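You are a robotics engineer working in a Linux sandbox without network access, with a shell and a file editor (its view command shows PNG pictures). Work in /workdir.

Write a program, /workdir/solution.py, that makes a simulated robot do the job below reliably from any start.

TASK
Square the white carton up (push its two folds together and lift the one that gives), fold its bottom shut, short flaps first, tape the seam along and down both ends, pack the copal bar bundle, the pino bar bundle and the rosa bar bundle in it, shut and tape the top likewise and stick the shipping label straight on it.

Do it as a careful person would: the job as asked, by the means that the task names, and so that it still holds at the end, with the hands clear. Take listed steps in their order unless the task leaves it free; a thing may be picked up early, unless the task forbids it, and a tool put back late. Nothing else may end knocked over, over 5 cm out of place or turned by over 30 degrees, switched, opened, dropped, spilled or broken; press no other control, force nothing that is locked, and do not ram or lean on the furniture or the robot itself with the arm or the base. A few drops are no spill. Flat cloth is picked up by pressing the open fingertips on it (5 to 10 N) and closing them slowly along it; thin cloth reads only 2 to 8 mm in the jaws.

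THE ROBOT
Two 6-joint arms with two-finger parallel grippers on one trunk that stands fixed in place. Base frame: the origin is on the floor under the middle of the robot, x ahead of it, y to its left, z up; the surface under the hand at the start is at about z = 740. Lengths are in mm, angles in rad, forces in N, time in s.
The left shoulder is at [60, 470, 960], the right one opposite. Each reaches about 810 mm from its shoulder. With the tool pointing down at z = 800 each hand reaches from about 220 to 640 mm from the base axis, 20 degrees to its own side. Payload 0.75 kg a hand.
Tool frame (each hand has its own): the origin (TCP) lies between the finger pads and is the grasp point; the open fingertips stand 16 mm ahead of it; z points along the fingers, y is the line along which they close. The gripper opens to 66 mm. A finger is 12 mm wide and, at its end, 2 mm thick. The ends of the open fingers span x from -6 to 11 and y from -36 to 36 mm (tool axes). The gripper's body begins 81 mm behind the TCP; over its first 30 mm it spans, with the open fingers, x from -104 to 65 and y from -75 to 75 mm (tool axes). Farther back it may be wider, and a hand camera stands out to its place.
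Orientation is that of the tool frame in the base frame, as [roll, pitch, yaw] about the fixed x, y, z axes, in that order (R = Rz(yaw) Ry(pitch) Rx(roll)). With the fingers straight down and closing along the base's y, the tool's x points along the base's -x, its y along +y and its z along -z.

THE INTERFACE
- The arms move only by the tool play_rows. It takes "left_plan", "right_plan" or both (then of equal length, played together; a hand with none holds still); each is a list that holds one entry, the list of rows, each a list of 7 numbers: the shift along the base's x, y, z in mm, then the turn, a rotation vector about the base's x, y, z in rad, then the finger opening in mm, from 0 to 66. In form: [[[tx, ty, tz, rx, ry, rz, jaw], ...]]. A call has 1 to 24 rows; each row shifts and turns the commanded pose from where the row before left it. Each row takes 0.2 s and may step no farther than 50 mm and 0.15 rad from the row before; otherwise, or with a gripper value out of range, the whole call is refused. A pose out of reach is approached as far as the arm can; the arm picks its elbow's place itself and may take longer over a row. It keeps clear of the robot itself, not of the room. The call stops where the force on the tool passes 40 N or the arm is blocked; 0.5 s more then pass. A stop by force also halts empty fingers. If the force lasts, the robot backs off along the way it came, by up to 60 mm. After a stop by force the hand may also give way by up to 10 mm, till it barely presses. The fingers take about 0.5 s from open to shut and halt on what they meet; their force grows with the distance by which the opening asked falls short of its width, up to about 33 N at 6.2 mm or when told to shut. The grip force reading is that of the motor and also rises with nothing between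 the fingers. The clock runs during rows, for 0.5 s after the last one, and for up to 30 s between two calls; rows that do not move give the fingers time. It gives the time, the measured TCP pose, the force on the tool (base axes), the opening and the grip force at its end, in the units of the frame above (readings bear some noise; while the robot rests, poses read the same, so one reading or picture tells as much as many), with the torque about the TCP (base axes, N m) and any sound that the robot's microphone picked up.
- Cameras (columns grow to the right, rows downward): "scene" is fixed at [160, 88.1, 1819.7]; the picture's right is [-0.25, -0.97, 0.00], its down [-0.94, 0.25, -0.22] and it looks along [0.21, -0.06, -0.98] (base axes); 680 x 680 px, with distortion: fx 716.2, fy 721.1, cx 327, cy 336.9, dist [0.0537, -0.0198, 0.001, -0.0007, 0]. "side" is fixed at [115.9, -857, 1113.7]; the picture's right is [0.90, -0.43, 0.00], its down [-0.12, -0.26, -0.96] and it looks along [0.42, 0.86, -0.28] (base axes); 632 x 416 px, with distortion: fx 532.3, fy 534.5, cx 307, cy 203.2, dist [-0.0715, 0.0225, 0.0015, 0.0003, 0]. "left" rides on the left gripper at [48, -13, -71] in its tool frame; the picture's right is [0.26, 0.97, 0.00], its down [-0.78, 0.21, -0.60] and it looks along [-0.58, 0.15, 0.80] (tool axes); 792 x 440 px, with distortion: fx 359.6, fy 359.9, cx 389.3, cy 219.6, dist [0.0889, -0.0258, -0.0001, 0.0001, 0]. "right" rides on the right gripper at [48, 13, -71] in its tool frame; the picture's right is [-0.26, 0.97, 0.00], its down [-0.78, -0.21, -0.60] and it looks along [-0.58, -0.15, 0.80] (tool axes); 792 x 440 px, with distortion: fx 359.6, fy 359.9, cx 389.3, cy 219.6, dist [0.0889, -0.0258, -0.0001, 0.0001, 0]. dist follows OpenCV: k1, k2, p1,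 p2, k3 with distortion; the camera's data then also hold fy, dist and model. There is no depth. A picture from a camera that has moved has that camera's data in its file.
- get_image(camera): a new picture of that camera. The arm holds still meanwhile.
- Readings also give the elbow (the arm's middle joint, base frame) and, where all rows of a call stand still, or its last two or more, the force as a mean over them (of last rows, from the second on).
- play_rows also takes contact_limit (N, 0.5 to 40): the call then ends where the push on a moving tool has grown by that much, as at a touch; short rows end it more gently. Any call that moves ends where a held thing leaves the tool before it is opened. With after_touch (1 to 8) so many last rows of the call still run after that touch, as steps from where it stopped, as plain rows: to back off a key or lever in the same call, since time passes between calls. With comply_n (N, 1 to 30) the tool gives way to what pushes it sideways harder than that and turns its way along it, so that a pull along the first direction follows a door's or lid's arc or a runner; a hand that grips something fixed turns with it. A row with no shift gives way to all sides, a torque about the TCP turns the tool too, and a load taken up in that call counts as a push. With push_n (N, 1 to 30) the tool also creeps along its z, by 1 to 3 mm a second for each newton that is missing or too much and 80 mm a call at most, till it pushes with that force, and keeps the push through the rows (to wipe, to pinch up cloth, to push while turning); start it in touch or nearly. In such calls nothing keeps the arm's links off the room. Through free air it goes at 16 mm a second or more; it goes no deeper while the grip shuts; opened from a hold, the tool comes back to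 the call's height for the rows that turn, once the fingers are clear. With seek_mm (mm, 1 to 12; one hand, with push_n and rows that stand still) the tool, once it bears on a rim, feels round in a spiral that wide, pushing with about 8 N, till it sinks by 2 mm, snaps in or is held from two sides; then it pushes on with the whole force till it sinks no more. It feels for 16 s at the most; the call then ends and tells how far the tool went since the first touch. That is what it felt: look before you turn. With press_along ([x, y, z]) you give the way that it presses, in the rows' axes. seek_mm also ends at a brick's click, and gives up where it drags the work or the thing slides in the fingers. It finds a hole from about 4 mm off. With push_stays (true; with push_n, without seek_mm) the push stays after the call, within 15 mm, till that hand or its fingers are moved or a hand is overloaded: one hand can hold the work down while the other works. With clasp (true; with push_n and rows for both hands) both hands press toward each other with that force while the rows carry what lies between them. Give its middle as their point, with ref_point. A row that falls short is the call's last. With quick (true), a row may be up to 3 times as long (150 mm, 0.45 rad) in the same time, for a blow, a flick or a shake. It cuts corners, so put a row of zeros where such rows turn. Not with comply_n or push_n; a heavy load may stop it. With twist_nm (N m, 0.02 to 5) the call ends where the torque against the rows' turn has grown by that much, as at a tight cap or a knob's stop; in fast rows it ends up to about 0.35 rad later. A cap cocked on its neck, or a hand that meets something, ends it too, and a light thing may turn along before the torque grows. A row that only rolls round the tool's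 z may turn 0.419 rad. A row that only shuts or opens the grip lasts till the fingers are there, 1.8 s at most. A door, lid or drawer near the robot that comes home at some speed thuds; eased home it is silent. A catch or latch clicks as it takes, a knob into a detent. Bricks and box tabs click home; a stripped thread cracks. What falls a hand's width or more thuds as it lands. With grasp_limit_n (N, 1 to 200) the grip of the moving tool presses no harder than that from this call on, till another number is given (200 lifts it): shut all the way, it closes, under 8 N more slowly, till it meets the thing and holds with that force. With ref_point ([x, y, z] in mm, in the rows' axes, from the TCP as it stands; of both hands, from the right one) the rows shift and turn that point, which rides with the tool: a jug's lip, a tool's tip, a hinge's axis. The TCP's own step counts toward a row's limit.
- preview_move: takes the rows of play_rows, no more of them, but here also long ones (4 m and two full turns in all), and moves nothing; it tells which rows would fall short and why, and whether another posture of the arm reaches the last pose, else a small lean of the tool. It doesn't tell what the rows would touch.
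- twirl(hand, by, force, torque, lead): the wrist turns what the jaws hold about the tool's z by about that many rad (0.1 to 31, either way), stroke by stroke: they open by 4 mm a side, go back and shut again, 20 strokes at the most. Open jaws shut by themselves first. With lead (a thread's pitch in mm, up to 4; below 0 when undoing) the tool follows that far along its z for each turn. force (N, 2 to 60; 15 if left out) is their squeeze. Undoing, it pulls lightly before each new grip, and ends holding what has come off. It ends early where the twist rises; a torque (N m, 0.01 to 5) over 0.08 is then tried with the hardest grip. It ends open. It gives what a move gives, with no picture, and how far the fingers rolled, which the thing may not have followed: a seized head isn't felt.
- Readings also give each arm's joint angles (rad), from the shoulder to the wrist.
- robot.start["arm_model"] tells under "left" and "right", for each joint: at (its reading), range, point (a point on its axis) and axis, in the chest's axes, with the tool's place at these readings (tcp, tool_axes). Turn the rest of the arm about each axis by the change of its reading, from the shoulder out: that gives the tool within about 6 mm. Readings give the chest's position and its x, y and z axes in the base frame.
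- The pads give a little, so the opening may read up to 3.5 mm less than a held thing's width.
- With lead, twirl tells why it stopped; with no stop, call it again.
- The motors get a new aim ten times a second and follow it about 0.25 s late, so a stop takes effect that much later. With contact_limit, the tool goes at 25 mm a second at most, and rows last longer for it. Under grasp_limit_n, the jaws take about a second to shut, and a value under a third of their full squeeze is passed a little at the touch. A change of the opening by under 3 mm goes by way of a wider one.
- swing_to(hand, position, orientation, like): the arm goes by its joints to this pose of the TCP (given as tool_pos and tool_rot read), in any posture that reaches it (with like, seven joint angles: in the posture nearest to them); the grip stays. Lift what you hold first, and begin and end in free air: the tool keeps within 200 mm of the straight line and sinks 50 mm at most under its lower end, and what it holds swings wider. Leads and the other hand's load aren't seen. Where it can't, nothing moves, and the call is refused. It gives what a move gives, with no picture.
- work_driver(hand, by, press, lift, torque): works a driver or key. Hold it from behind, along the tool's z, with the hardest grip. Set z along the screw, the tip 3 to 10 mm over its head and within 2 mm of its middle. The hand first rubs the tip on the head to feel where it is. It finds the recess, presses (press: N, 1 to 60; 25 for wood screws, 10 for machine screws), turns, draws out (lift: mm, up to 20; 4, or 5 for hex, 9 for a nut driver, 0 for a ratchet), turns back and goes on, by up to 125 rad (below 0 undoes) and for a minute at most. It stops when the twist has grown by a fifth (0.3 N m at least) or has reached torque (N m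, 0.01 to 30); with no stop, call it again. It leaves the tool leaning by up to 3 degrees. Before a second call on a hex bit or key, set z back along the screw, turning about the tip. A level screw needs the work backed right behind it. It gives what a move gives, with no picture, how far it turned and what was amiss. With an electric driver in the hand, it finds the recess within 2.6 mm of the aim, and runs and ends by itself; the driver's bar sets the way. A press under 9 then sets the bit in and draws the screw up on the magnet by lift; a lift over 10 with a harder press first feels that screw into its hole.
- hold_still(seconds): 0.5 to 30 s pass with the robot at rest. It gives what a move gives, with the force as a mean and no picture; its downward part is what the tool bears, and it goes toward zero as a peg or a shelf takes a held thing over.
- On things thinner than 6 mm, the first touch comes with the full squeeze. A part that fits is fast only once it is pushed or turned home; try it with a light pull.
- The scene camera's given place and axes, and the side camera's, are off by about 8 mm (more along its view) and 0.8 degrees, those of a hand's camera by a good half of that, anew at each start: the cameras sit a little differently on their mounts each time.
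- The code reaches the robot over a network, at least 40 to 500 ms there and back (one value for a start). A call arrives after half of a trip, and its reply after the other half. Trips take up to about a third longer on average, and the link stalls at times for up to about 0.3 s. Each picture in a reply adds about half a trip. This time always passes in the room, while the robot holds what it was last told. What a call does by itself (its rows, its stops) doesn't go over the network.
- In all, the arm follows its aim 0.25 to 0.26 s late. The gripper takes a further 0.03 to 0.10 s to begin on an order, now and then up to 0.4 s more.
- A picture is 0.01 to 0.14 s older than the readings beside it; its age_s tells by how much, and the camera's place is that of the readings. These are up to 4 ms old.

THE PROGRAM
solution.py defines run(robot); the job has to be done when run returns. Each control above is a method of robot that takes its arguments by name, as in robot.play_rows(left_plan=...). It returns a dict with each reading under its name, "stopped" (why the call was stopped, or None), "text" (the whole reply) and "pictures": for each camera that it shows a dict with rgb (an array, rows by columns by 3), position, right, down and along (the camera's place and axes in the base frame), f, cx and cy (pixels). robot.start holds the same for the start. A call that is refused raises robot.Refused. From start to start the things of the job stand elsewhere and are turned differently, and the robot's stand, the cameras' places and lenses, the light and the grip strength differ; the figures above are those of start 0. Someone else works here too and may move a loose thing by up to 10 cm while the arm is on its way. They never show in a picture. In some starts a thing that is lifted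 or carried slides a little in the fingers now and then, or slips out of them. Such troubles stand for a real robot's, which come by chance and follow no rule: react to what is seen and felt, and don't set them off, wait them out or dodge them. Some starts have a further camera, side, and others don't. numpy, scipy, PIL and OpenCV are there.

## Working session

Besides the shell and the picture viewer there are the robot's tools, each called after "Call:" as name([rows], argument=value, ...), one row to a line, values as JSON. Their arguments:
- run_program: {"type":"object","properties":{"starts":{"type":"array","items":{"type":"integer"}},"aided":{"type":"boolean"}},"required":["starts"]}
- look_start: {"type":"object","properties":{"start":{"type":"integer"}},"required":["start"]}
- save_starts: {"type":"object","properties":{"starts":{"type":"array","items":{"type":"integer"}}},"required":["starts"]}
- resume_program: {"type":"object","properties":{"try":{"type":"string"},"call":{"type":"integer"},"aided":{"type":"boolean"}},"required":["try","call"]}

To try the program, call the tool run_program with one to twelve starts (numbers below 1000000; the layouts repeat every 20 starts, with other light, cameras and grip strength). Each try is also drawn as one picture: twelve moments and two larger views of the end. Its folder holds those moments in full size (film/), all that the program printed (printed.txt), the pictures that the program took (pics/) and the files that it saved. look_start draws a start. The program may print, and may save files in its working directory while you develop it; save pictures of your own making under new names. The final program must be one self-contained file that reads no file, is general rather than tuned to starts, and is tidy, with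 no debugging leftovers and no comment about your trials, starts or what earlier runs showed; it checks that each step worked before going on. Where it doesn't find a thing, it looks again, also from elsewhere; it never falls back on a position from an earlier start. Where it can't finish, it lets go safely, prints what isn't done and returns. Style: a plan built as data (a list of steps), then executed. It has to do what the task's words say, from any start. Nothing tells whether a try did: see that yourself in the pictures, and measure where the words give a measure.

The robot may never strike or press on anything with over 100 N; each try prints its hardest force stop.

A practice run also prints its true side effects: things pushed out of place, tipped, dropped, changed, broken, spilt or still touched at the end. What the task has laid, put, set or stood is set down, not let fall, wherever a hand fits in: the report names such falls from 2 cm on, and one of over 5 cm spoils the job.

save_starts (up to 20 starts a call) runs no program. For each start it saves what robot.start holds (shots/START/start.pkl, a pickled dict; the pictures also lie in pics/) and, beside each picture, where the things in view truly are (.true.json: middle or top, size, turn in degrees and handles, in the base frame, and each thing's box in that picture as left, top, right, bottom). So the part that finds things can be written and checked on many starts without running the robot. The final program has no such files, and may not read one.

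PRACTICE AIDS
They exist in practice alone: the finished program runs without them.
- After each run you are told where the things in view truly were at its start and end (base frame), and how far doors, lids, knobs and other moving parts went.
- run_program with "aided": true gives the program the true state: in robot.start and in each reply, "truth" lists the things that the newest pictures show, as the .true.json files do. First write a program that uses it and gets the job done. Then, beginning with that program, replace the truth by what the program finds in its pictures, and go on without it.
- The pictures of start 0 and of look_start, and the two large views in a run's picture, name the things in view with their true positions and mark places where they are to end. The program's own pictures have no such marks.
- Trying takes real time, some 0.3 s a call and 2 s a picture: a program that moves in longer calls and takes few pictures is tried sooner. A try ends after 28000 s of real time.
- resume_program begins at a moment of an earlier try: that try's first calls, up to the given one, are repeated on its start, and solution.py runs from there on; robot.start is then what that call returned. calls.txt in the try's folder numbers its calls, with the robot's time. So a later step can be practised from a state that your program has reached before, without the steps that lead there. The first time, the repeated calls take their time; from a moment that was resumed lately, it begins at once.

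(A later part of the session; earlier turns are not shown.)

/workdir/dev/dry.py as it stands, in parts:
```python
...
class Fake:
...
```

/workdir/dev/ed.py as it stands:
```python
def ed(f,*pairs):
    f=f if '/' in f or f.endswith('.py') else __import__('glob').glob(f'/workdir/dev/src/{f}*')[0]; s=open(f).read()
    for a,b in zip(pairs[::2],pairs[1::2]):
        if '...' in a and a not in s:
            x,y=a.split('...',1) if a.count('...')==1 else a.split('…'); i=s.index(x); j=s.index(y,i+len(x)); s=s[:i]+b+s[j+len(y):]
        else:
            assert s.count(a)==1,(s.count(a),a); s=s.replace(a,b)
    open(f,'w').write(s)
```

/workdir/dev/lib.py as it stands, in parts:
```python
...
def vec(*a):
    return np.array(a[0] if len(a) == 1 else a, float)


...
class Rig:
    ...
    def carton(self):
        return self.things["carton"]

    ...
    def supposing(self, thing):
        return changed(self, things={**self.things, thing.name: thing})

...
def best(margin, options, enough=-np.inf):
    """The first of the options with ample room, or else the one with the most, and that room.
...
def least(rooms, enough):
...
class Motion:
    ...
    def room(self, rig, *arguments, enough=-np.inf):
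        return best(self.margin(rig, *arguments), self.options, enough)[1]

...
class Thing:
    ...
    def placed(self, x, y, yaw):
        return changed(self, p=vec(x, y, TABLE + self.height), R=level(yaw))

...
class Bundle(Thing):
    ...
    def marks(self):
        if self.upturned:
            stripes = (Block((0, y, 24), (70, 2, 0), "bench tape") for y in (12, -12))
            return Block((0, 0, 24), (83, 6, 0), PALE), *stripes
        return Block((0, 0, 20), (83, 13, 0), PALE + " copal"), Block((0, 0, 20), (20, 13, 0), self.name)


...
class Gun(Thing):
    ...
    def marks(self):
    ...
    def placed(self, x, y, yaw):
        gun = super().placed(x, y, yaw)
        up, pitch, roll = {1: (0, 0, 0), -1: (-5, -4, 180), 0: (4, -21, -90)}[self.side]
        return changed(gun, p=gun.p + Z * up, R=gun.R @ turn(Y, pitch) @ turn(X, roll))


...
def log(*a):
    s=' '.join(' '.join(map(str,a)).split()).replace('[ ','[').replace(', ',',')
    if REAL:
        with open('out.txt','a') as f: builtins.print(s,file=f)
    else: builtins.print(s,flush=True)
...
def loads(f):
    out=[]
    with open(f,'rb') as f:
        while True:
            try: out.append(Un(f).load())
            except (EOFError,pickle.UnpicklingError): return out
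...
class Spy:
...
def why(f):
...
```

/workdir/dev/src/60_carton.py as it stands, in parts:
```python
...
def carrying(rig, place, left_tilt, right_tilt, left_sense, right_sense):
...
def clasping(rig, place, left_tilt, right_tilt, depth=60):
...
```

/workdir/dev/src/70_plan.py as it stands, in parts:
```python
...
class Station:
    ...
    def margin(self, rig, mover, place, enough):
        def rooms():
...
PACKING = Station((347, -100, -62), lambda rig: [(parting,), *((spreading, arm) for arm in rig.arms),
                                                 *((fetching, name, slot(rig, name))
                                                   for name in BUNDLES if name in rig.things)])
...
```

```bash
cd /workdir/dev; export OMP_NUM_THREADS=1; cat > t.py <<'E'
from dry import *
g=[m for m in loads('/workdir/runs/078_start86/marks.pkl') if m['n']==410][0]['rig']; g.robot=Spy(Fake(g))
for pl in (404,-238,-68),(359,-128,-68),(349,-106,-68):
    h=g.supposing(g.carton.placed(*pl)); to=vec(347,-82,-62)
    o,m=best(carrying.margin(h,to),carrying.options); log(pl,o,why(lambda:least(carrying.rooms(h,to,*o),-np.inf)),'clasp',round(clasping.room(h,to)),'here',round(PACKING.margin(h,None,vec(pl),-99)))
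E
timeout 250 python3 t.py
```

```text
(404,-238,-68) (20,0,1,-1) m-121 l.reach[0] clasp -19 here -109
(359,-128,-68) (20,0,1,1) m-11 l.reach[0] clasp -19 here -5
(349,-106,-68) (20,0,1,1) m12 clasp -19 here -2
```

```bash
cd /workdir/dev; export OMP_NUM_THREADS=1; python3 - <<'E'
from ed import ed
ed('60','abs(along) > 30','abs(along) > 15','carton.place + 0.8 * along * u','carton.place + along * u')
E
./mk.py dev
```

```text
23 14:22
```

Call:
run_program(starts=[86,106,107,108,109,111,112,113,114,115,116,119], aided=true)

```text
start 86: the program ran to its end; ended at 1556 s after 706 calls; force stops 0; side effects: none; picture: runs/083_start86/film.png
truly, at the start (base frame, mm): white carton middle [298.0, -111.0, 742.0], turned -95.0 degrees; copal bar bundle middle [306.0, 66.0, 753.0], turned -93.0 degrees; white carton inside top [256.0, -107.0, 808.0], turned -95.0 degrees; pino bar bundle middle [328.0, 143.0, 753.0], turned -83.0 degrees; rosa bar bundle middle [290.0, 225.0, 753.0], turned -90.0 degrees; shipping label middle [487.0, 179.0, 815.0], turned -78.0 degrees; white carton left wall middle [301.0, -71.0, 748.0], turned to 2.0 degrees (shut 90.0, open 0.0); white carton left top flap middle [378.0, -77.0, 748.0], turned to 0.0 degrees (shut 90.0, open 0.0); white carton front top flap middle [379.0, -118.0, 742.0], turned to 0.0 degrees (shut 90.0, open 0.0); white carton back wall middle [287.0, -240.0, 750.0], turned to 178.0 degrees (shut 90.0, open 0.0); white carton back top flap middle [368.0, -247.0, 750.0], turned to 0.0 degrees (shut 90.0, open 0.0); white carton left bottom flap middle [224.0, -65.0, 748.0], turned to 0.0 degrees (shut 90.0, open 0.0); white carton front bottom flap middle [217.0, -104.0, 742.0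], turned to 0.0 degrees (shut 90.0, open 0.0); white carton back bottom flap middle [206.0, -234.0, 750.0], turned to 0.0 degrees (shut 90.0, open 0.0); label feeder middle [524.0, 187.0, 777.0], turned -78.0 degrees; leaflet middle [674.0, -169.0, 873.0], turned -92.0 degrees
truly, at the end (base frame, mm): white carton middle [291.0, -231.0, 790.0], turned 131.0 degrees; pino bar bundle middle [377.0, -155.0, 760.0], turned -139.0 degrees; shipping label middle [315.0, -207.0, 840.0], turned -138.0 degrees; red tape gun middle [387.0, -449.0, 769.0], turned 18.0 degrees; white carton left top flap middle [387.0, -241.0, 834.0], turned to 89.9 degrees (shut 90.0, open 0.0); white carton front top flap middle [316.0, -209.0, 838.0], turned to 90.2 degrees (shut 90.0, open 0.0); white carton left wall middle [410.0, -265.0, 790.0], turned to 87.2 degrees (shut 90.0, open 0.0); clear sliding lid middle [315.0, 718.0, 749.0], turned -90.0 degrees; white carton back top flap middle [363.0, -160.0, 838.0], turned to 90.2 degrees (shut 90.0, open 0.0); white carton right top flap middle [292.0, -128.0, 833.0], turned to 91.2 degrees (shut 90.0, open 0.0)
truly, parts that move: white carton left wall turns from 90 (shut) to 0 (open) degrees: 2 at the start, 2 to 135 on the way, 87.2 at the end; white carton left top flap turns from 90 (shut) to 0 (open) degrees: 0 at the start, 0 to 147 on the way, 89.9 at the end; white carton front top flap turns from 90 (shut) to 0 (open) degrees: 0 at the start, -61.9 to 90.4 on the way, 90.2 at the end; white carton back wall turns from 90 (shut) to 0 (open) degrees: 178 at the start, 45 to 178 on the way, 92.8 at the end; white carton back top flap turns from 90 (shut) to 0 (open) degrees: 0 at the start, -66.7 to 90.4 on the way, 90.2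 at the end; white carton left bottom flap turns from 90 (shut) to 0 (open) degrees: 0 at the start, -0.9 to 146.6 on the way, 89.6 at the end; white carton front bottom flap turns from 90 (shut) to 0 (open) degrees: 0 at the start, -1.2 to 90.4 on the way, 90 at the end; white carton back bottom flap turns from 90 (shut) to 0 (open) degrees: 0 at the start, -0.3 to 90.4 on the way, 90 at the end

start 106: the program ran to its end; ended at 1011 s after 484 calls; force stops 0; side effects: none; picture: runs/083_start106/film.png
truly, at the start (base frame, mm): white carton middle [298.0, -111.0, 742.0], turned -95.0 degrees; copal bar bundle middle [306.0, 66.0, 753.0], turned -93.0 degrees; white carton inside top [256.0, -107.0, 808.0], turned -95.0 degrees; pino bar bundle middle [328.0, 143.0, 753.0], turned -83.0 degrees; rosa bar bundle middle [290.0, 225.0, 753.0], turned -90.0 degrees; shipping label middle [487.0, 179.0, 815.0], turned -78.0 degrees; white carton left wall middle [301.0, -71.0, 748.0], turned to 2.0 degrees (shut 90.0, open 0.0); white carton left top flap middle [378.0, -77.0, 748.0], turned to 0.0 degrees (shut 90.0, open 0.0); white carton front top flap middle [379.0, -118.0, 742.0], turned to 0.0 degrees (shut 90.0, open 0.0); white carton left bottom flap middle [224.0, -65.0, 748.0], turned to 0.0 degrees (shut 90.0, open 0.0); white carton back wall middle [287.0, -240.0, 750.0], turned to 178.0 degrees (shut 90.0, open 0.0); white carton back top flap middle [368.0, -247.0, 750.0], turned to 0.0 degrees (shut 90.0, open 0.0); white carton front bottom flap middle [217.0, -104.0, 742.0], turned to 0.0 degrees (shut 90.0, open 0.0); white carton back bottom flap middle [206.0, -234.0, 750.0], turned to 0.0 degrees (shut 90.0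, open 0.0); label feeder middle [524.0, 187.0, 777.0], turned -78.0 degrees; leaflet middle [674.0, -169.0, 873.0], turned -92.0 degrees
truly, at the end (base frame, mm): white carton middle [276.0, -225.0, 790.0], turned 127.0 degrees; shipping label middle [299.0, -200.0, 840.0], turned -143.0 degrees; red tape gun middle [386.0, -446.0, 769.0], turned 17.0 degrees; white carton left top flap middle [373.0, -244.0, 834.0], turned to 89.9 degrees (shut 90.0, open 0.0); white carton left wall middle [393.0, -270.0, 790.0], turned to 89.6 degrees (shut 90.0, open 0.0); white carton front top flap middle [302.0, -205.0, 838.0], turned to 90.3 degrees (shut 90.0, open 0.0); white carton back top flap middle [355.0, -164.0, 838.0], turned to 90.2 degrees (shut 90.0, open 0.0); white carton right top flap middle [285.0, -126.0, 833.0], turned to 91.5 degrees (shut 90.0, open 0.0)
truly, parts that move: white carton left wall turns from 90 (shut) to 0 (open) degrees: 2 at the start, 2 to 135 on the way, 89.6 at the end; white carton left top flap turns from 90 (shut) to 0 (open) degrees: 0 at the start, 0 to 146.6 on the way, 89.9 at the end; white carton front top flap turns from 90 (shut) to 0 (open) degrees: 0 at the start, -74.2 to 90.4 on the way, 90.3 at the end; white carton left bottom flap turns from 90 (shut) to 0 (open) degrees: 0 at the start, -0.3 to 146.8 on the way, 89.6 at the end; white carton back wall turns from 90 (shut) to 0 (open) degrees: 178 at the start, 45 to 178 on the way, 90.4 at the end; white carton back top flap turns from 90 (shut) to 0 (open) degrees: 0 at the start, -75.3 to 90.4 on the way, 90.2 at the end; white carton front bottom flap turns from 90 (shut) to 0 (open) degrees: 0 at the start, -0.9 to 90.4 on the way, 90 at the end; white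 carton back bottom flap turns from 90 (shut) to 0 (open) degrees: 0 at the start, -0.1 to 90.4 on the way, 90 at the end

start 107: the program ran to its end; ended at 968 s after 460 calls; force stops 0; side effects: none; picture: runs/083_start107/film.png
truly, at the start (base frame, mm): white carton middle [430.0, -221.0, 742.0], turned -87.0 degrees; copal bar bundle middle [352.0, -63.0, 753.0], turned -96.0 degrees; white carton inside top [388.0, -223.0, 808.0], turned -87.0 degrees; pino bar bundle middle [351.0, 29.0, 753.0], turned -112.0 degrees; rosa bar bundle middle [345.0, 203.0, 753.0], turned 83.0 degrees; shipping label middle [536.0, 111.0, 815.0], turned -81.0 degrees; white carton left bottom flap middle [350.0, -185.0, 748.0], turned to 0.0 degrees (shut 90.0, open 0.0); white carton front bottom flap middle [349.0, -226.0, 742.0], turned to 0.0 degrees (shut 90.0, open 0.0); white carton left wall middle [428.0, -181.0, 748.0], turned to 2.0 degrees (shut 90.0, open 0.0); label feeder middle [574.0, 116.0, 777.0], turned -81.0 degrees; white carton back bottom flap middle [356.0, -355.0, 750.0], turned to 0.0 degrees (shut 90.0, open 0.0); white carton left top flap middle [505.0, -177.0, 748.0], turned to 0.0 degrees (shut 90.0, open 0.0); white carton front top flap middle [511.0, -217.0, 742.0], turned to 0.0 degrees (shut 90.0, open 0.0); white carton back wall middle [437.0, -351.0, 750.0], turned to 178.0 degrees (shut 90.0, open 0.0); white carton right bottom flap middle [362.0, -395.0, 744.0], turned to -0.0 degrees (shut 90.0, open 0.0); white carton right wall middle [439.0, -391.0, 744.0], turned to 2.0 degrees (shut 90.0, open 0.0)
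truly, at the end (base frame, mm): white carton middle [296.0, -81.0, 790.0], turned 104.0 degrees; copal bar bundle middle [578.0, 261.0, 757.0], turned 68.0 degrees; white carton inside top [360.0, -65.0, 748.0], turned 104.0 degrees; pino bar bundle middle [344.0, 278.0, 753.0], turned -89.0 degrees; rosa bar bundle middle [345.0, 203.0, 753.0], turned 83.0 degrees; shipping label middle [536.0, 111.0, 815.0], turned -81.0 degrees; white carton right top flap middle [333.0, 42.0, 867.0], turned to -0.0 degrees (shut 90.0, open 0.0); white carton front top flap middle [271.0, -87.0, 860.0], turned to -48.5 degrees (shut 90.0, open 0.0); white carton left top flap middle [385.0, -162.0, 867.0], turned to 6.1 degrees (shut 90.0, open 0.0); white carton right wall middle [333.0, 42.0, 790.0], turned to 87.0 degrees (shut 90.0, open 0.0); white carton left wall middle [386.0, -165.0, 790.0], turned to 87.0 degrees (shut 90.0, open 0.0); white carton back top flap middle [447.0, -36.0, 860.0], turned to -47.8 degrees (shut 90.0, open 0.0); white carton right bottom flap middle [343.0, 10.0, 746.0], turned to 89.8 degrees (shut 90.0, open 0.0); white carton left bottom flap middle [376.0, -133.0, 746.0], turned to 89.8 degrees (shut 90.0, open 0.0); white carton back wall middle [423.0, -42.0, 790.0], turned to 93.0 degrees (shut 90.0, open 0.0); white carton front bottom flap middle [328.0, -73.0, 742.0], turned to 90.2 degrees (shut 90.0, open 0.0)
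truly, parts that move: white carton left bottom flap turns from 90 (shut) to 0 (open) degrees: 0 at the start, -1.2 to 146.6 on the way, 89.8 at the end; white carton front bottom flap turns from 90 (shut) to 0 (open) degrees: 0 at the start, -1.2 to 90.4 on the way, 90.2 at the end; white carton left wall turns from 90 (shut) to 0 (open) degrees: 2 at the start, 2 to 135 on the way, 87 at the end; white carton back bottom flap turns from 90 (shut) to 0 (open) degrees: 0 at the start, -0.6 to 90.4 on the way, 90 at the end; white carton left top flap turns from 90 (shut) to 0 (open) degrees: 0 at the start, 0 to 16.7 on the way, 6.1 at the end; white carton front top flap turns from 90 (shut) to 0 (open) degrees: 0 at the start, -79 to 2.2 on the way, -48.5 at the end; white carton back wall turns from 90 (shut) to 0 (open) degrees: 178 at the start, 45 to 178 on the way, 93 at the end; white carton right bottom flap turns from 90 (shut) to 0 (open) degrees: -0 at the start, -1.1 to 152.4 on the way, 89.8 at the end

start 108: the program ran to its end; ended at 1324 s after 618 calls; force stops 0; side effects: none; picture: runs/083_start108/film.png
truly, at the start (base frame, mm): white carton middle [410.0, -164.0, 742.0], turned -118.0 degrees; copal bar bundle middle [386.0, 20.0, 753.0], turned -86.0 degrees; white carton inside top [373.0, -145.0, 808.0], turned -118.0 degrees; pino bar bundle middle [423.0, 98.0, 753.0], turned -93.0 degrees; rosa bar bundle middle [419.0, 229.0, 753.0], turned 135.0 degrees; shipping label middle [614.0, 134.0, 815.0], turned -105.0 degrees; white carton front bottom flap middle [338.0, -126.0, 742.0], turned to 0.0 degrees (shut 90.0, open 0.0); white carton left bottom flap middle [360.0, -93.0, 748.0], turned to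 0.0 degrees (shut 90.0, open 0.0); white carton back bottom flap middle [278.0, -241.0, 750.0], turned to 0.0 degrees (shut 90.0, open 0.0); white carton left wall middle [429.0, -129.0, 748.0], turned to 2.0 degrees (shut 90.0, open 0.0); white carton back wall middle [350.0, -279.0, 750.0], turned to 178.0 degrees (shut 90.0, open 0.0); white carton right bottom flap middle [263.0, -279.0, 744.0], turned to -0.0 degrees (shut 90.0, open 0.0); white carton left top flap middle [497.0, -165.0, 748.0], turned to 0.0 degrees (shut 90.0, open 0.0); white carton front top flap middle [482.0, -202.0, 742.0], turned to 0.0 degrees (shut 90.0, open 0.0); white carton back top flap middle [422.0, -317.0, 750.0], turned to 0.0 degrees (shut 90.0, open 0.0)
truly, at the end (base frame, mm): white carton middle [305.0, -198.0, 790.0], turned 129.0 degrees; shipping label middle [330.0, -169.0, 840.0], turned -142.0 degrees; red tape gun middle [473.0, -505.0, 769.0], turned 29.0 degrees; white carton left top flap middle [401.0, -212.0, 834.0], turned to 90.0 degrees (shut 90.0, open 0.0); white carton left wall middle [423.0, -237.0, 790.0], turned to 87.6 degrees (shut 90.0, open 0.0); white carton front top flap middle [331.0, -177.0, 838.0], turned to 90.3 degrees (shut 90.0, open 0.0); white carton back top flap middle [380.0, -131.0, 838.0], turned to 90.2 degrees (shut 90.0, open 0.0)
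truly, parts that move: white carton front bottom flap turns from 90 (shut) to 0 (open) degrees: 0 at the start, -0.2 to 90.4 on the way, 90 at the end; white carton left bottom flap turns from 90 (shut) to 0 (open) degrees: 0 at the start, -0.9 to 145.7 on the way, 89.6 at the end; white carton back bottom flap turns from 90 (shut) to 0 (open) degrees: 0 at the start, -1.1 to 90.5 on the way, 90 at the end; white carton left wall turns from 90 (shut) to 0 (open) degrees: 2 at the start, 2 to 135 on the way, 87.6 at the end; white carton back wall turns from 90 (shut) to 0 (open) degrees: 178 at the start, 45 to 178 on the way, 92.4 at the end; white carton right bottom flap turns from 90 (shut) to 0 (open) degrees: -0 at the start, -1.4 to 151.9 on the way, 89.7 at the end; white carton left top flap turns from 90 (shut) to 0 (open) degrees: 0 at the start, 0 to 146.6 on the way, 90 at the end; white carton front top flap turns from 90 (shut) to 0 (open) degrees: 0 at the start, -78.8 to 90.4 on the way, 90.3 at the end

start 109: the program ran to its end; ended at 1077 s after 534 calls; force stops 0; side effects: none; picture: runs/083_start109/film.png
truly, at the start (base frame, mm): white carton middle [371.0, -207.0, 742.0], turned -60.0 degrees; copal bar bundle middle [370.0, -26.0, 753.0], turned -81.0 degrees; white carton inside top [335.0, -229.0, 808.0], turned -60.0 degrees; pino bar bundle middle [296.0, 41.0, 753.0], turned -91.0 degrees; rosa bar bundle middle [332.0, 183.0, 753.0], turned 60.0 degrees; shipping label middle [537.0, 45.0, 815.0], turned -89.0 degrees; white carton left wall middle [351.0, -173.0, 748.0], turned to 2.0 degrees (shut 90.0, open 0.0); white carton left bottom flap middle [284.0, -212.0, 748.0], turned to 0.0 degrees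 (shut 90.0, open 0.0); white carton left top flap middle [417.0, -134.0, 748.0], turned to 0.0 degrees (shut 90.0, open 0.0); white carton front bottom flap middle [301.0, -249.0, 742.0], turned to 0.0 degrees (shut 90.0, open 0.0); white carton front top flap middle [441.0, -166.0, 742.0], turned to 0.0 degrees (shut 90.0, open 0.0); white carton back wall middle [437.0, -319.0, 750.0], turned to 178.0 degrees (shut 90.0, open 0.0); white carton back bottom flap middle [367.0, -361.0, 750.0], turned to 0.0 degrees (shut 90.0, open 0.0); white carton back top flap middle [507.0, -278.0, 750.0], turned to 0.0 degrees (shut 90.0, open 0.0); white carton right wall middle [457.0, -354.0, 744.0], turned to 2.0 degrees (shut 90.0, open 0.0); white carton right bottom flap middle [391.0, -393.0, 744.0], turned to -0.0 degrees (shut 90.0, open 0.0)
truly, at the end (base frame, mm): white carton middle [291.0, -209.0, 790.0], turned 133.0 degrees; pino bar bundle middle [372.0, -129.0, 760.0], turned -137.0 degrees; shipping label middle [315.0, -182.0, 840.0], turned -137.0 degrees; red tape gun middle [388.0, -581.0, 769.0], turned 29.0 degrees; clear sliding lid middle [315.0, 618.0, 749.0], turned -90.0 degrees; white carton left top flap middle [386.0, -217.0, 834.0], turned to 89.8 degrees (shut 90.0, open 0.0); canela bar bundle middle [485.0, 613.0, 757.0], turned 0.0 degrees; white carton front top flap middle [315.0, -186.0, 838.0], turned to 90.0 degrees (shut 90.0, open 0.0); white carton left wall middle [410.0, -240.0, 790.0], turned to 87.1 degrees (shut 90.0, open 0.0); white carton back top flap middle [360.0, -136.0, 838.0], turned to 90.2 degrees (shut 90.0, open 0.0); white carton front bottom flap middle [315.0, -186.0, 742.0], turned to 90.0 degrees (shut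 90.0, open 0.0)
truly, parts that move: white carton left wall turns from 90 (shut) to 0 (open) degrees: 2 at the start, 2 to 135 on the way, 87.1 at the end; white carton left bottom flap turns from 90 (shut) to 0 (open) degrees: 0 at the start, -0.2 to 146.7 on the way, 89.6 at the end; white carton left top flap turns from 90 (shut) to 0 (open) degrees: 0 at the start, 0 to 146.3 on the way, 89.8 at the end; white carton front bottom flap turns from 90 (shut) to 0 (open) degrees: 0 at the start, 0 to 90.4 on the way, 90 at the end; white carton front top flap turns from 90 (shut) to 0 (open) degrees: 0 at the start, -59.5 to 90.1 on the way, 90 at the end; white carton back wall turns from 90 (shut) to 0 (open) degrees: 178 at the start, 45 to 178 on the way, 92.9 at the end; white carton back bottom flap turns from 90 (shut) to 0 (open) degrees: 0 at the start, -0.3 to 90.4 on the way, 90 at the end; white carton back top flap turns from 90 (shut) to 0 (open) degrees: 0 at the start, -60.6 to 90.4 on the way, 90.2 at the end

start 111: the program ran to its end; ended at 1072 s after 514 calls; force stops 0; side effects: none; picture: runs/083_start111/film.png
truly, at the start (base frame, mm): white carton middle [455.0, -188.0, 742.0], turned -84.0 degrees; copal bar bundle middle [458.0, 188.0, 753.0], turned 104.0 degrees; white carton inside top [413.0, -192.0, 808.0], turned -84.0 degrees; pino bar bundle middle [346.0, -4.0, 753.0], turned -91.0 degrees; rosa bar bundle middle [353.0, 75.0, 753.0], turned -87.0 degrees; shipping label middle [514.0, 32.0, 815.0], turned -95.0 degrees; white carton left bottom flap middle [373.0, -156.0, 748.0], turned to 0.0 degrees (shut 90.0, open 0.0); white carton front bottom flap middle [374.0, -196.0, 742.0],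 turned to 0.0 degrees (shut 90.0, open 0.0); white carton left wall middle [450.0, -148.0, 748.0], turned to 2.0 degrees (shut 90.0, open 0.0); white carton back bottom flap middle [388.0, -326.0, 750.0], turned to 0.0 degrees (shut 90.0, open 0.0); white carton left top flap middle [527.0, -140.0, 748.0], turned to 0.0 degrees (shut 90.0, open 0.0); white carton front top flap middle [536.0, -179.0, 742.0], turned to 0.0 degrees (shut 90.0, open 0.0); white carton back wall middle [469.0, -317.0, 750.0], turned to 178.0 degrees (shut 90.0, open 0.0); white carton right bottom flap middle [396.0, -365.0, 744.0], turned to -0.0 degrees (shut 90.0, open 0.0); label feeder middle [552.0, 28.0, 777.0], turned -95.0 degrees; white carton back top flap middle [549.0, -308.0, 750.0], turned to 0.0 degrees (shut 90.0, open 0.0)
truly, at the end (base frame, mm): white carton middle [313.0, -193.0, 790.0], turned 136.0 degrees; pino bar bundle middle [391.0, -109.0, 760.0], turned -135.0 degrees; shipping label middle [339.0, -160.0, 840.0], turned -134.0 degrees; red tape gun middle [417.0, -512.0, 769.0], turned 6.0 degrees; clear sliding lid middle [365.0, 618.0, 749.0], turned -90.0 degrees; canela bar bundle middle [535.0, 613.0, 757.0], turned 0.0 degrees; white carton left top flap middle [409.0, -196.0, 834.0], turned to 90.0 degrees (shut 90.0, open 0.0); white carton front top flap middle [336.0, -169.0, 838.0], turned to 90.3 degrees (shut 90.0, open 0.0); white carton left wall middle [434.0, -218.0, 790.0], turned to 87.1 degrees (shut 90.0, open 0.0); white carton back top flap middle [379.0, -117.0, 838.0], turned to 90.2 degrees (shut 90.0, open 0.0)
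truly, parts that move: white carton left bottom flap turns from 90 (shut) to 0 (open) degrees: 0 at the start, -0.3 to 146.8 on the way, 89.6 at the end; white carton front bottom flap turns from 90 (shut) to 0 (open) degrees: 0 at the start, -1 to 90.4 on the way, 90 at the end; white carton left wall turns from 90 (shut) to 0 (open) degrees: 2 at the start, 2 to 135 on the way, 87.1 at the end; white carton back bottom flap turns from 90 (shut) to 0 (open) degrees: 0 at the start, -1 to 90.4 on the way, 90 at the end; white carton left top flap turns from 90 (shut) to 0 (open) degrees: 0 at the start, 0 to 147 on the way, 90 at the end; white carton front top flap turns from 90 (shut) to 0 (open) degrees: 0 at the start, -83 to 90.4 on the way, 90.3 at the end; white carton back wall turns from 90 (shut) to 0 (open) degrees: 178 at the start, 45 to 178 on the way, 92.9 at the end; white carton right bottom flap turns from 90 (shut) to 0 (open) degrees: -0 at the start, -0.8 to 152.5 on the way, 89.7 at the end

start 112: the program ran to its end; ended at 1254 s after 589 calls; force stops 1, the hardest at 40 N; side effects: none; picture: runs/083_start112/film.png
truly, at the start (base frame, mm): white carton middle [446.0, -233.0, 742.0], turned -80.0 degrees; copal bar bundle middle [343.0, -68.0, 753.0], turned -93.0 degrees; white carton inside top [405.0, -241.0, 808.0], turned -80.0 degrees; pino bar bundle middle [360.0, 3.0, 753.0], turned -99.0 degrees; rosa bar bundle middle [330.0, 161.0, 753.0], turned 55.0 degrees; shipping label middle [516.0, -31.0, 815.0], turned -79.0 degrees; white carton back bottom flap middle [389.0, -375.0, 750.0], turned to 0.0 degrees (shut 90.0, open 0.0); white carton back wall middle [469.0, -361.0, 750.0], turned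 to 178.0 degrees (shut 90.0, open 0.0); white carton front bottom flap middle [366.0, -248.0, 742.0], turned to 0.0 degrees (shut 90.0, open 0.0); white carton right bottom flap middle [400.0, -414.0, 744.0], turned to -0.0 degrees (shut 90.0, open 0.0); white carton left bottom flap middle [363.0, -207.0, 748.0], turned to 0.0 degrees (shut 90.0, open 0.0); white carton right wall middle [476.0, -401.0, 744.0], turned to 2.0 degrees (shut 90.0, open 0.0); white carton left wall middle [439.0, -194.0, 748.0], turned to 2.0 degrees (shut 90.0, open 0.0); white carton back top flap middle [549.0, -347.0, 750.0], turned to 0.0 degrees (shut 90.0, open 0.0); white carton front top flap middle [526.0, -219.0, 742.0], turned to 0.0 degrees (shut 90.0, open 0.0); white carton right top flap middle [552.0, -387.0, 744.0], turned to -0.0 degrees (shut 90.0, open 0.0)
truly, at the end (base frame, mm): white carton middle [301.0, -194.0, 790.0], turned 131.0 degrees; pino bar bundle middle [381.0, -111.0, 760.0], turned -139.0 degrees; shipping label middle [326.0, -158.0, 840.0], turned -132.0 degrees; clear sliding lid middle [365.0, 568.0, 749.0], turned -90.0 degrees; red tape gun middle [463.0, -641.0, 769.0], turned 6.0 degrees; canela bar bundle middle [535.0, 563.0, 757.0], turned 0.0 degrees; white carton left top flap middle [397.0, -205.0, 834.0], turned to 90.0 degrees (shut 90.0, open 0.0); white carton front top flap middle [326.0, -172.0, 838.0], turned to 90.3 degrees (shut 90.0, open 0.0); white carton left wall middle [420.0, -228.0, 790.0], turned to 87.1 degrees (shut 90.0, open 0.0); white carton back top flap middle [373.0, -124.0, 838.0], turned to 90.3 degrees (shut 90.0, open 0.0)
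truly, parts that move: white carton back bottom flap turns from 90 (shut) to 0 (open) degrees: 0 at the start, -0.3 to 90.4 on the way, 90 at the end; white carton back wall turns from 90 (shut) to 0 (open) degrees: 178 at the start, 45 to 178 on the way, 92.9 at the end; white carton front bottom flap turns from 90 (shut) to 0 (open) degrees: 0 at the start, -0.1 to 90.4 on the way, 90 at the end; white carton right bottom flap turns from 90 (shut) to 0 (open) degrees: -0 at the start, -1.4 to 153.3 on the way, 89.7 at the end; white carton left bottom flap turns from 90 (shut) to 0 (open) degrees: 0 at the start, -0.9 to 145.9 on the way, 89.7 at the end; white carton right wall turns from 90 (shut) to 0 (open) degrees: 2 at the start, 2 to 135 on the way, 87.1 at the end; white carton left wall turns from 90 (shut) to 0 (open) degrees: 2 at the start, 2 to 135 on the way, 87.1 at the end; white carton back top flap turns from 90 (shut) to 0 (open) degrees: 0 at the start, -64.8 to 90.4 on the way, 90.3 at the end

start 113: the program ran to its end; ended at 1092 s after 520 calls; force stops 0; side effects: none; picture: runs/083_start113/film.png
truly, at the start (base frame, mm): white carton middle [449.0, -223.0, 742.0], turned -85.0 degrees; copal bar bundle middle [340.0, -18.0, 753.0], turned -81.0 degrees; white carton inside top [407.0, -227.0, 808.0], turned -85.0 degrees; pino bar bundle middle [363.0, 47.0, 753.0], turned -90.0 degrees; rosa bar bundle middle [366.0, 208.0, 753.0], turned -165.0 degrees; shipping label middle [510.0, 10.0, 815.0], turned -88.0 degrees; label feeder middle [548.0, 11.0, 777.0], turned -88.0 degrees; white carton left bottom flap middle [368.0, -191.0, 748.0], turned to 0.0 degrees (shut 90.0, open 0.0); white carton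 front bottom flap middle [368.0, -231.0, 742.0], turned to 0.0 degrees (shut 90.0, open 0.0); white carton back bottom flap middle [380.0, -360.0, 750.0], turned to 0.0 degrees (shut 90.0, open 0.0); white carton left wall middle [445.0, -183.0, 748.0], turned to 2.0 degrees (shut 90.0, open 0.0); white carton back wall middle [461.0, -353.0, 750.0], turned to 178.0 degrees (shut 90.0, open 0.0); white carton right bottom flap middle [388.0, -400.0, 744.0], turned to -0.0 degrees (shut 90.0, open 0.0); white carton left top flap middle [522.0, -176.0, 748.0], turned to 0.0 degrees (shut 90.0, open 0.0); white carton right wall middle [465.0, -393.0, 744.0], turned to 2.0 degrees (shut 90.0, open 0.0); white carton front top flap middle [530.0, -216.0, 742.0], turned to 0.0 degrees (shut 90.0, open 0.0)
truly, at the end (base frame, mm): white carton middle [305.0, -196.0, 790.0], turned 131.0 degrees; pino bar bundle middle [390.0, -119.0, 760.0], turned -139.0 degrees; shipping label middle [332.0, -165.0, 840.0], turned -139.0 degrees; clear sliding lid middle [365.0, 618.0, 749.0], turned -90.0 degrees; red tape gun middle [520.0, -566.0, 769.0], turned 13.0 degrees; white carton left top flap middle [402.0, -208.0, 834.0], turned to 89.9 degrees (shut 90.0, open 0.0); canela bar bundle middle [535.0, 613.0, 757.0], turned 0.0 degrees; white carton left wall middle [424.0, -233.0, 790.0], turned to 88.5 degrees (shut 90.0, open 0.0); white carton front top flap middle [330.0, -175.0, 838.0], turned to 90.3 degrees (shut 90.0, open 0.0); white carton back top flap middle [379.0, -129.0, 838.0], turned to 90.2 degrees (shut 90.0, open 0.0)
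truly, parts that move: white carton left bottom flap turns from 90 (shut) to 0 (open) degrees: 0 at the start, -0.3 to 146.4 on the way, 89.6 at the end; white carton front bottom flap turns from 90 (shut) to 0 (open) degrees: 0 at the start, 0 to 90.4 on the way, 90 at the end; white carton back bottom flap turns from 90 (shut) to 0 (open) degrees: 0 at the start, -0.3 to 90.4 on the way, 90 at the end; white carton left wall turns from 90 (shut) to 0 (open) degrees: 2 at the start, 2 to 135 on the way, 88.5 at the end; white carton back wall turns from 90 (shut) to 0 (open) degrees: 178 at the start, 45 to 178 on the way, 91.5 at the end; white carton right bottom flap turns from 90 (shut) to 0 (open) degrees: -0 at the start, -1.3 to 152 on the way, 89.7 at the end; white carton left top flap turns from 90 (shut) to 0 (open) degrees: 0 at the start, 0 to 146 on the way, 89.9 at the end; white carton right wall turns from 90 (shut) to 0 (open) degrees: 2 at the start, 2 to 135 on the way, 88.5 at the end

start 114: the program ran to its end; ended at 1255 s after 620 calls; force stops 0; side effects: none; picture: runs/083_start114/film.png
truly, at the start (base frame, mm): white carton middle [423.0, -187.0, 742.0], turned -127.0 degrees; copal bar bundle middle [304.0, -9.0, 753.0], turned -86.0 degrees; white carton inside top [389.0, -162.0, 808.0], turned -127.0 degrees; pino bar bundle middle [387.0, 62.0, 753.0], turned -93.0 degrees; rosa bar bundle middle [384.0, 184.0, 753.0], turned 39.0 degrees; shipping label middle [532.0, 54.0, 815.0], turned -94.0 degrees; white carton left bottom flap middle [384.0, -109.0, 748.0], turned to 0.0 degrees (shut 90.0, open 0.0); white carton front bottom flap middle [357.0, -139.0, 742.0], turned to 0.0 degrees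 (shut 90.0, open 0.0); white carton back bottom flap middle [280.0, -243.0, 750.0], turned to 0.0 degrees (shut 90.0, open 0.0); white carton left wall middle [447.0, -155.0, 748.0], turned to 2.0 degrees (shut 90.0, open 0.0); white carton back wall middle [345.0, -292.0, 750.0], turned to 178.0 degrees (shut 90.0, open 0.0); white carton right bottom flap middle [259.0, -278.0, 744.0], turned to -0.0 degrees (shut 90.0, open 0.0); white carton right wall middle [321.0, -324.0, 744.0], turned to 2.0 degrees (shut 90.0, open 0.0); white carton left top flap middle [509.0, -201.0, 748.0], turned to 0.0 degrees (shut 90.0, open 0.0); white carton front top flap middle [488.0, -236.0, 742.0], turned to 0.0 degrees (shut 90.0, open 0.0); white carton back top flap middle [411.0, -340.0, 750.0], turned to 0.0 degrees (shut 90.0, open 0.0)
truly, at the end (base frame, mm): white carton middle [293.0, -195.0, 790.0], turned 134.0 degrees; pino bar bundle middle [372.0, -112.0, 760.0], turned -136.0 degrees; shipping label middle [313.0, -167.0, 840.0], turned -136.0 degrees; red tape gun middle [400.0, -510.0, 769.0], turned 15.0 degrees; clear sliding lid middle [315.0, 618.0, 749.0], turned -90.0 degrees; canela bar bundle middle [485.0, 613.0, 757.0], turned 0.0 degrees; white carton left top flap middle [389.0, -201.0, 834.0], turned to 90.0 degrees (shut 90.0, open 0.0); white carton front top flap middle [317.0, -172.0, 838.0], turned to 90.3 degrees (shut 90.0, open 0.0); white carton left wall middle [413.0, -223.0, 790.0], turned to 87.1 degrees (shut 90.0, open 0.0); white carton back top flap middle [361.0, -121.0, 838.0], turned to 90.2 degrees (shut 90.0, open 0.0)
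truly, parts that move: white carton left bottom flap turns from 90 (shut) to 0 (open) degrees: 0 at the start, 0 to 147 on the way, 89.6 at the end; white carton front bottom flap turns from 90 (shut) to 0 (open) degrees: 0 at the start, -1.3 to 90.4 on the way, 90 at the end; white carton back bottom flap turns from 90 (shut) to 0 (open) degrees: 0 at the start, -0.9 to 90.4 on the way, 90 at the end; white carton left wall turns from 90 (shut) to 0 (open) degrees: 2 at the start, 2 to 135 on the way, 87.1 at the end; white carton back wall turns from 90 (shut) to 0 (open) degrees: 178 at the start, 45 to 178 on the way, 92.9 at the end; white carton right bottom flap turns from 90 (shut) to 0 (open) degrees: -0 at the start, -1.4 to 152.2 on the way, 89.7 at the end; white carton right wall turns from 90 (shut) to 0 (open) degrees: 2 at the start, 2 to 135 on the way, 87.1 at the end; white carton left top flap turns from 90 (shut) to 0 (open) degrees: 0 at the start, 0 to 146.9 on the way, 90 at the end

start 115: the program ran to its end; ended at 1313 s after 571 calls; force stops 0; side effects: none; picture: runs/083_start115/film.png
truly, at the start (base frame, mm): copal bar bundle middle [371.0, 21.0, 753.0], turned -90.0 degrees; white carton inside top [280.0, -139.0, 808.0], turned -102.0 degrees; pino bar bundle middle [362.0, 102.0, 753.0], turned -85.0 degrees; rosa bar bundle middle [344.0, 240.0, 753.0], turned 149.0 degrees; shipping label middle [531.0, 178.0, 815.0], turned -116.0 degrees; white carton left wall middle [330.0, -108.0, 748.0], turned to 2.0 degrees (shut 90.0, open 0.0); white carton left top flap middle [405.0, -124.0, 748.0], turned to 0.0 degrees (shut 90.0, open 0.0); white carton left bottom flap middle [254.0, -92.0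, 748.0], turned to 0.0 degrees (shut 90.0, open 0.0); label feeder middle [565.0, 161.0, 777.0], turned -116.0 degrees; white carton front top flap middle [401.0, -164.0, 742.0], turned to 0.0 degrees (shut 90.0, open 0.0); white carton front bottom flap middle [242.0, -130.0, 742.0], turned to 0.0 degrees (shut 90.0, open 0.0); white carton back wall middle [295.0, -274.0, 750.0], turned to 178.0 degrees (shut 90.0, open 0.0); white carton back top flap middle [374.0, -291.0, 750.0], turned to 0.0 degrees (shut 90.0, open 0.0); white carton back bottom flap middle [215.0, -258.0, 750.0], turned to 0.0 degrees (shut 90.0, open 0.0); white carton right wall middle [286.0, -314.0, 744.0], turned to 2.0 degrees (shut 90.0, open 0.0); white carton right top flap middle [362.0, -330.0, 744.0], turned to -0.0 degrees (shut 90.0, open 0.0)
truly, at the end (base frame, mm): white carton middle [311.0, -196.0, 790.0], turned 134.0 degrees; pino bar bundle middle [393.0, -116.0, 760.0], turned -136.0 degrees; shipping label middle [335.0, -165.0, 840.0], turned -136.0 degrees; clear sliding lid middle [365.0, 668.0, 749.0], turned -90.0 degrees; red tape gun middle [510.0, -514.0, 769.0], turned 11.0 degrees; white carton left top flap middle [407.0, -202.0, 834.0], turned to 90.0 degrees (shut 90.0, open 0.0); white carton front top flap middle [335.0, -173.0, 838.0], turned to 90.3 degrees (shut 90.0, open 0.0); white carton left wall middle [431.0, -224.0, 790.0], turned to 87.2 degrees (shut 90.0, open 0.0); canela bar bundle middle [535.0, 663.0, 757.0], turned 0.0 degrees; white carton back top flap middle [379.0, -122.0, 838.0], turned to 90.2 degrees (shut 90.0, open 0.0)
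truly, parts that move: white carton left wall turns from 90 (shut) to 0 (open) degrees: 2 at the start, 2 to 135 on the way, 87.2 at the end; white carton left top flap turns from 90 (shut) to 0 (open) degrees: 0 at the start, 0 to 146.6 on the way, 90 at the end; white carton left bottom flap turns from 90 (shut) to 0 (open) degrees: 0 at the start, 0 to 146.6 on the way, 89.6 at the end; white carton front top flap turns from 90 (shut) to 0 (open) degrees: 0 at the start, -62.8 to 90.4 on the way, 90.3 at the end; white carton front bottom flap turns from 90 (shut) to 0 (open) degrees: 0 at the start, 0 to 90.4 on the way, 90 at the end; white carton back wall turns from 90 (shut) to 0 (open) degrees: 178 at the start, 45 to 178 on the way, 92.8 at the end; white carton back top flap turns from 90 (shut) to 0 (open) degrees: 0 at the start, -66.1 to 90.4 on the way, 90.2 at the end; white carton back bottom flap turns from 90 (shut) to 0 (open) degrees: 0 at the start, -0.7 to 90.4 on the way, 90 at the end

start 116: the program ran to its end; ended at 926 s after 511 calls; force stops 0; side effects: none; picture: runs/083_start116/film.png
truly, at the start (base frame, mm): white carton middle [384.0, -191.0, 742.0], turned -100.0 degrees; copal bar bundle middle [384.0, -14.0, 753.0], turned -85.0 degrees; white carton inside top [343.0, -183.0, 808.0], turned -100.0 degrees; pino bar bundle middle [347.0, 69.0, 753.0], turned -98.0 degrees; rosa bar bundle middle [360.0, 159.0, 753.0], turned -73.0 degrees; shipping label middle [544.0, 97.0, 815.0], turned -106.0 degrees; white carton left wall middle [391.0, -151.0, 748.0], turned to 2.0 degrees (shut 90.0, open 0.0); white carton front bottom flap middle [304.0, -176.0, 742.0], turned to 0.0 degrees (shut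 90.0, open 0.0); white carton left bottom flap middle [315.0, -137.0, 748.0], turned to 0.0 degrees (shut 90.0, open 0.0); white carton back wall middle [360.0, -318.0, 750.0], turned to 178.0 degrees (shut 90.0, open 0.0); white carton back bottom flap middle [280.0, -304.0, 750.0], turned to 0.0 degrees (shut 90.0, open 0.0); white carton left top flap middle [467.0, -165.0, 748.0], turned to 0.0 degrees (shut 90.0, open 0.0); white carton front top flap middle [464.0, -205.0, 742.0], turned to 0.0 degrees (shut 90.0, open 0.0); white carton back top flap middle [440.0, -333.0, 750.0], turned to 0.0 degrees (shut 90.0, open 0.0); label feeder middle [581.0, 86.0, 777.0], turned -106.0 degrees; leaflet middle [682.0, -221.0, 873.0], turned -94.0 degrees
truly, at the end (base frame, mm): white carton middle [272.0, -223.0, 790.0], turned 127.0 degrees; shipping label middle [302.0, -196.0, 840.0], turned -143.0 degrees; red tape gun middle [414.0, -545.0, 769.0], turned 11.0 degrees; white carton left top flap middle [367.0, -241.0, 834.0], turned to 89.9 degrees (shut 90.0, open 0.0); white carton left wall middle [388.0, -267.0, 790.0], turned to 87.8 degrees (shut 90.0, open 0.0); white carton front top flap middle [299.0, -203.0, 838.0], turned to 90.3 degrees (shut 90.0, open 0.0); white carton back top flap middle [350.0, -159.0, 838.0], turned to 90.2 degrees (shut 90.0, open 0.0); white carton right top flap middle [282.0, -121.0, 833.0], turned to 91.4 degrees (shut 90.0, open 0.0)
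truly, parts that move: white carton left wall turns from 90 (shut) to 0 (open) degrees: 2 at the start, 2 to 135 on the way, 87.8 at the end; white carton front bottom flap turns from 90 (shut) to 0 (open) degrees: 0 at the start, -1.5 to 90.4 on the way, 90 at the end; white carton left bottom flap turns from 90 (shut) to 0 (open) degrees: 0 at the start, -0.2 to 146.9 on the way, 89.6 at the end; white carton back wall turns from 90 (shut) to 0 (open) degrees: 178 at the start, 45 to 178 on the way, 92.2 at the end; white carton back bottom flap turns from 90 (shut) to 0 (open) degrees: 0 at the start, -0.1 to 90.4 on the way, 90 at the end; white carton left top flap turns from 90 (shut) to 0 (open) degrees: 0 at the start, 0 to 147.2 on the way, 89.9 at the end; white carton front top flap turns from 90 (shut) to 0 (open) degrees: 0 at the start, -76.2 to 90.4 on the way, 90.3 at the end; white carton back top flap turns from 90 (shut) to 0 (open) degrees: 0 at the start, -77.1 to 90.4 on the way, 90.2 at the end

start 119: the program ran to its end; ended at 1082 s after 508 calls; force stops 0; side effects: none; picture: runs/083_start119/film.png
truly, at the start (base frame, mm): white carton middle [356.0, -160.0, 742.0], turned -124.0 degrees; copal bar bundle middle [288.0, 9.0, 753.0], turned -80.0 degrees; white carton inside top [321.0, -137.0, 808.0], turned -124.0 degrees; pino bar bundle middle [332.0, 84.0, 753.0], turned -93.0 degrees; rosa bar bundle middle [302.0, 226.0, 753.0], turned 26.0 degrees; shipping label middle [489.0, 104.0, 815.0], turned -75.0 degrees; white carton left bottom flap middle [314.0, -84.0, 748.0], turned to 0.0 degrees (shut 90.0, open 0.0); white carton left wall middle [378.0, -126.0, 748.0], turned to 2.0 degrees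 (shut 90.0, open 0.0); white carton front bottom flap middle [288.0, -115.0, 742.0], turned to 0.0 degrees (shut 90.0, open 0.0); white carton left top flap middle [443.0, -169.0, 748.0], turned to 0.0 degrees (shut 90.0, open 0.0); white carton front top flap middle [424.0, -205.0, 742.0], turned to 0.0 degrees (shut 90.0, open 0.0); white carton back bottom flap middle [217.0, -223.0, 750.0], turned to 0.0 degrees (shut 90.0, open 0.0); label feeder middle [526.0, 113.0, 777.0], turned -75.0 degrees; white carton back wall middle [284.0, -268.0, 750.0], turned to 178.0 degrees (shut 90.0, open 0.0); white carton back top flap middle [352.0, -313.0, 750.0], turned to 0.0 degrees (shut 90.0, open 0.0); white carton right wall middle [262.0, -302.0, 744.0], turned to 2.0 degrees (shut 90.0, open 0.0)
truly, at the end (base frame, mm): white carton middle [276.0, -229.0, 790.0], turned 126.0 degrees; shipping label middle [302.0, -201.0, 840.0], turned -141.0 degrees; white carton left top flap middle [371.0, -247.0, 834.0], turned to 89.9 degrees (shut 90.0, open 0.0); clear sliding lid middle [315.0, 668.0, 749.0], turned -90.0 degrees; white carton left wall middle [392.0, -273.0, 790.0], turned to 87.8 degrees (shut 90.0, open 0.0); red tape gun middle [510.0, -507.0, 769.0], turned 3.0 degrees; white carton front top flap middle [303.0, -209.0, 838.0], turned to 90.2 degrees (shut 90.0, open 0.0); canela bar bundle middle [485.0, 663.0, 757.0], turned 0.0 degrees; white carton back top flap middle [354.0, -166.0, 838.0], turned to 90.2 degrees (shut 90.0, open 0.0); white carton front bottom flap middle [303.0, -209.0, 742.0], turned to 90.0 degrees (shut 90.0, open 0.0); white carton right top flap middle [285.0, -128.0, 833.0], turned to 91.6 degrees (shut 90.0, open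 0.0)
truly, parts that move: white carton left bottom flap turns from 90 (shut) to 0 (open) degrees: 0 at the start, -1.5 to 146.5 on the way, 89.6 at the end; white carton left wall turns from 90 (shut) to 0 (open) degrees: 2 at the start, 2 to 135 on the way, 87.8 at the end; white carton front bottom flap turns from 90 (shut) to 0 (open) degrees: 0 at the start, -1.5 to 90.4 on the way, 90 at the end; white carton left top flap turns from 90 (shut) to 0 (open) degrees: 0 at the start, 0 to 146.5 on the way, 89.9 at the end; white carton front top flap turns from 90 (shut) to 0 (open) degrees: 0 at the start, -74.4 to 90.4 on the way, 90.2 at the end; white carton back bottom flap turns from 90 (shut) to 0 (open) degrees: 0 at the start, -0.9 to 90.3 on the way, 90 at the end; white carton back wall turns from 90 (shut) to 0 (open) degrees: 178 at the start, 45 to 178 on the way, 92.2 at the end; white carton back top flap turns from 90 (shut) to 0 (open) degrees: 0 at the start, -71.3 to 90.4 on the way, 90.2 at the end
```

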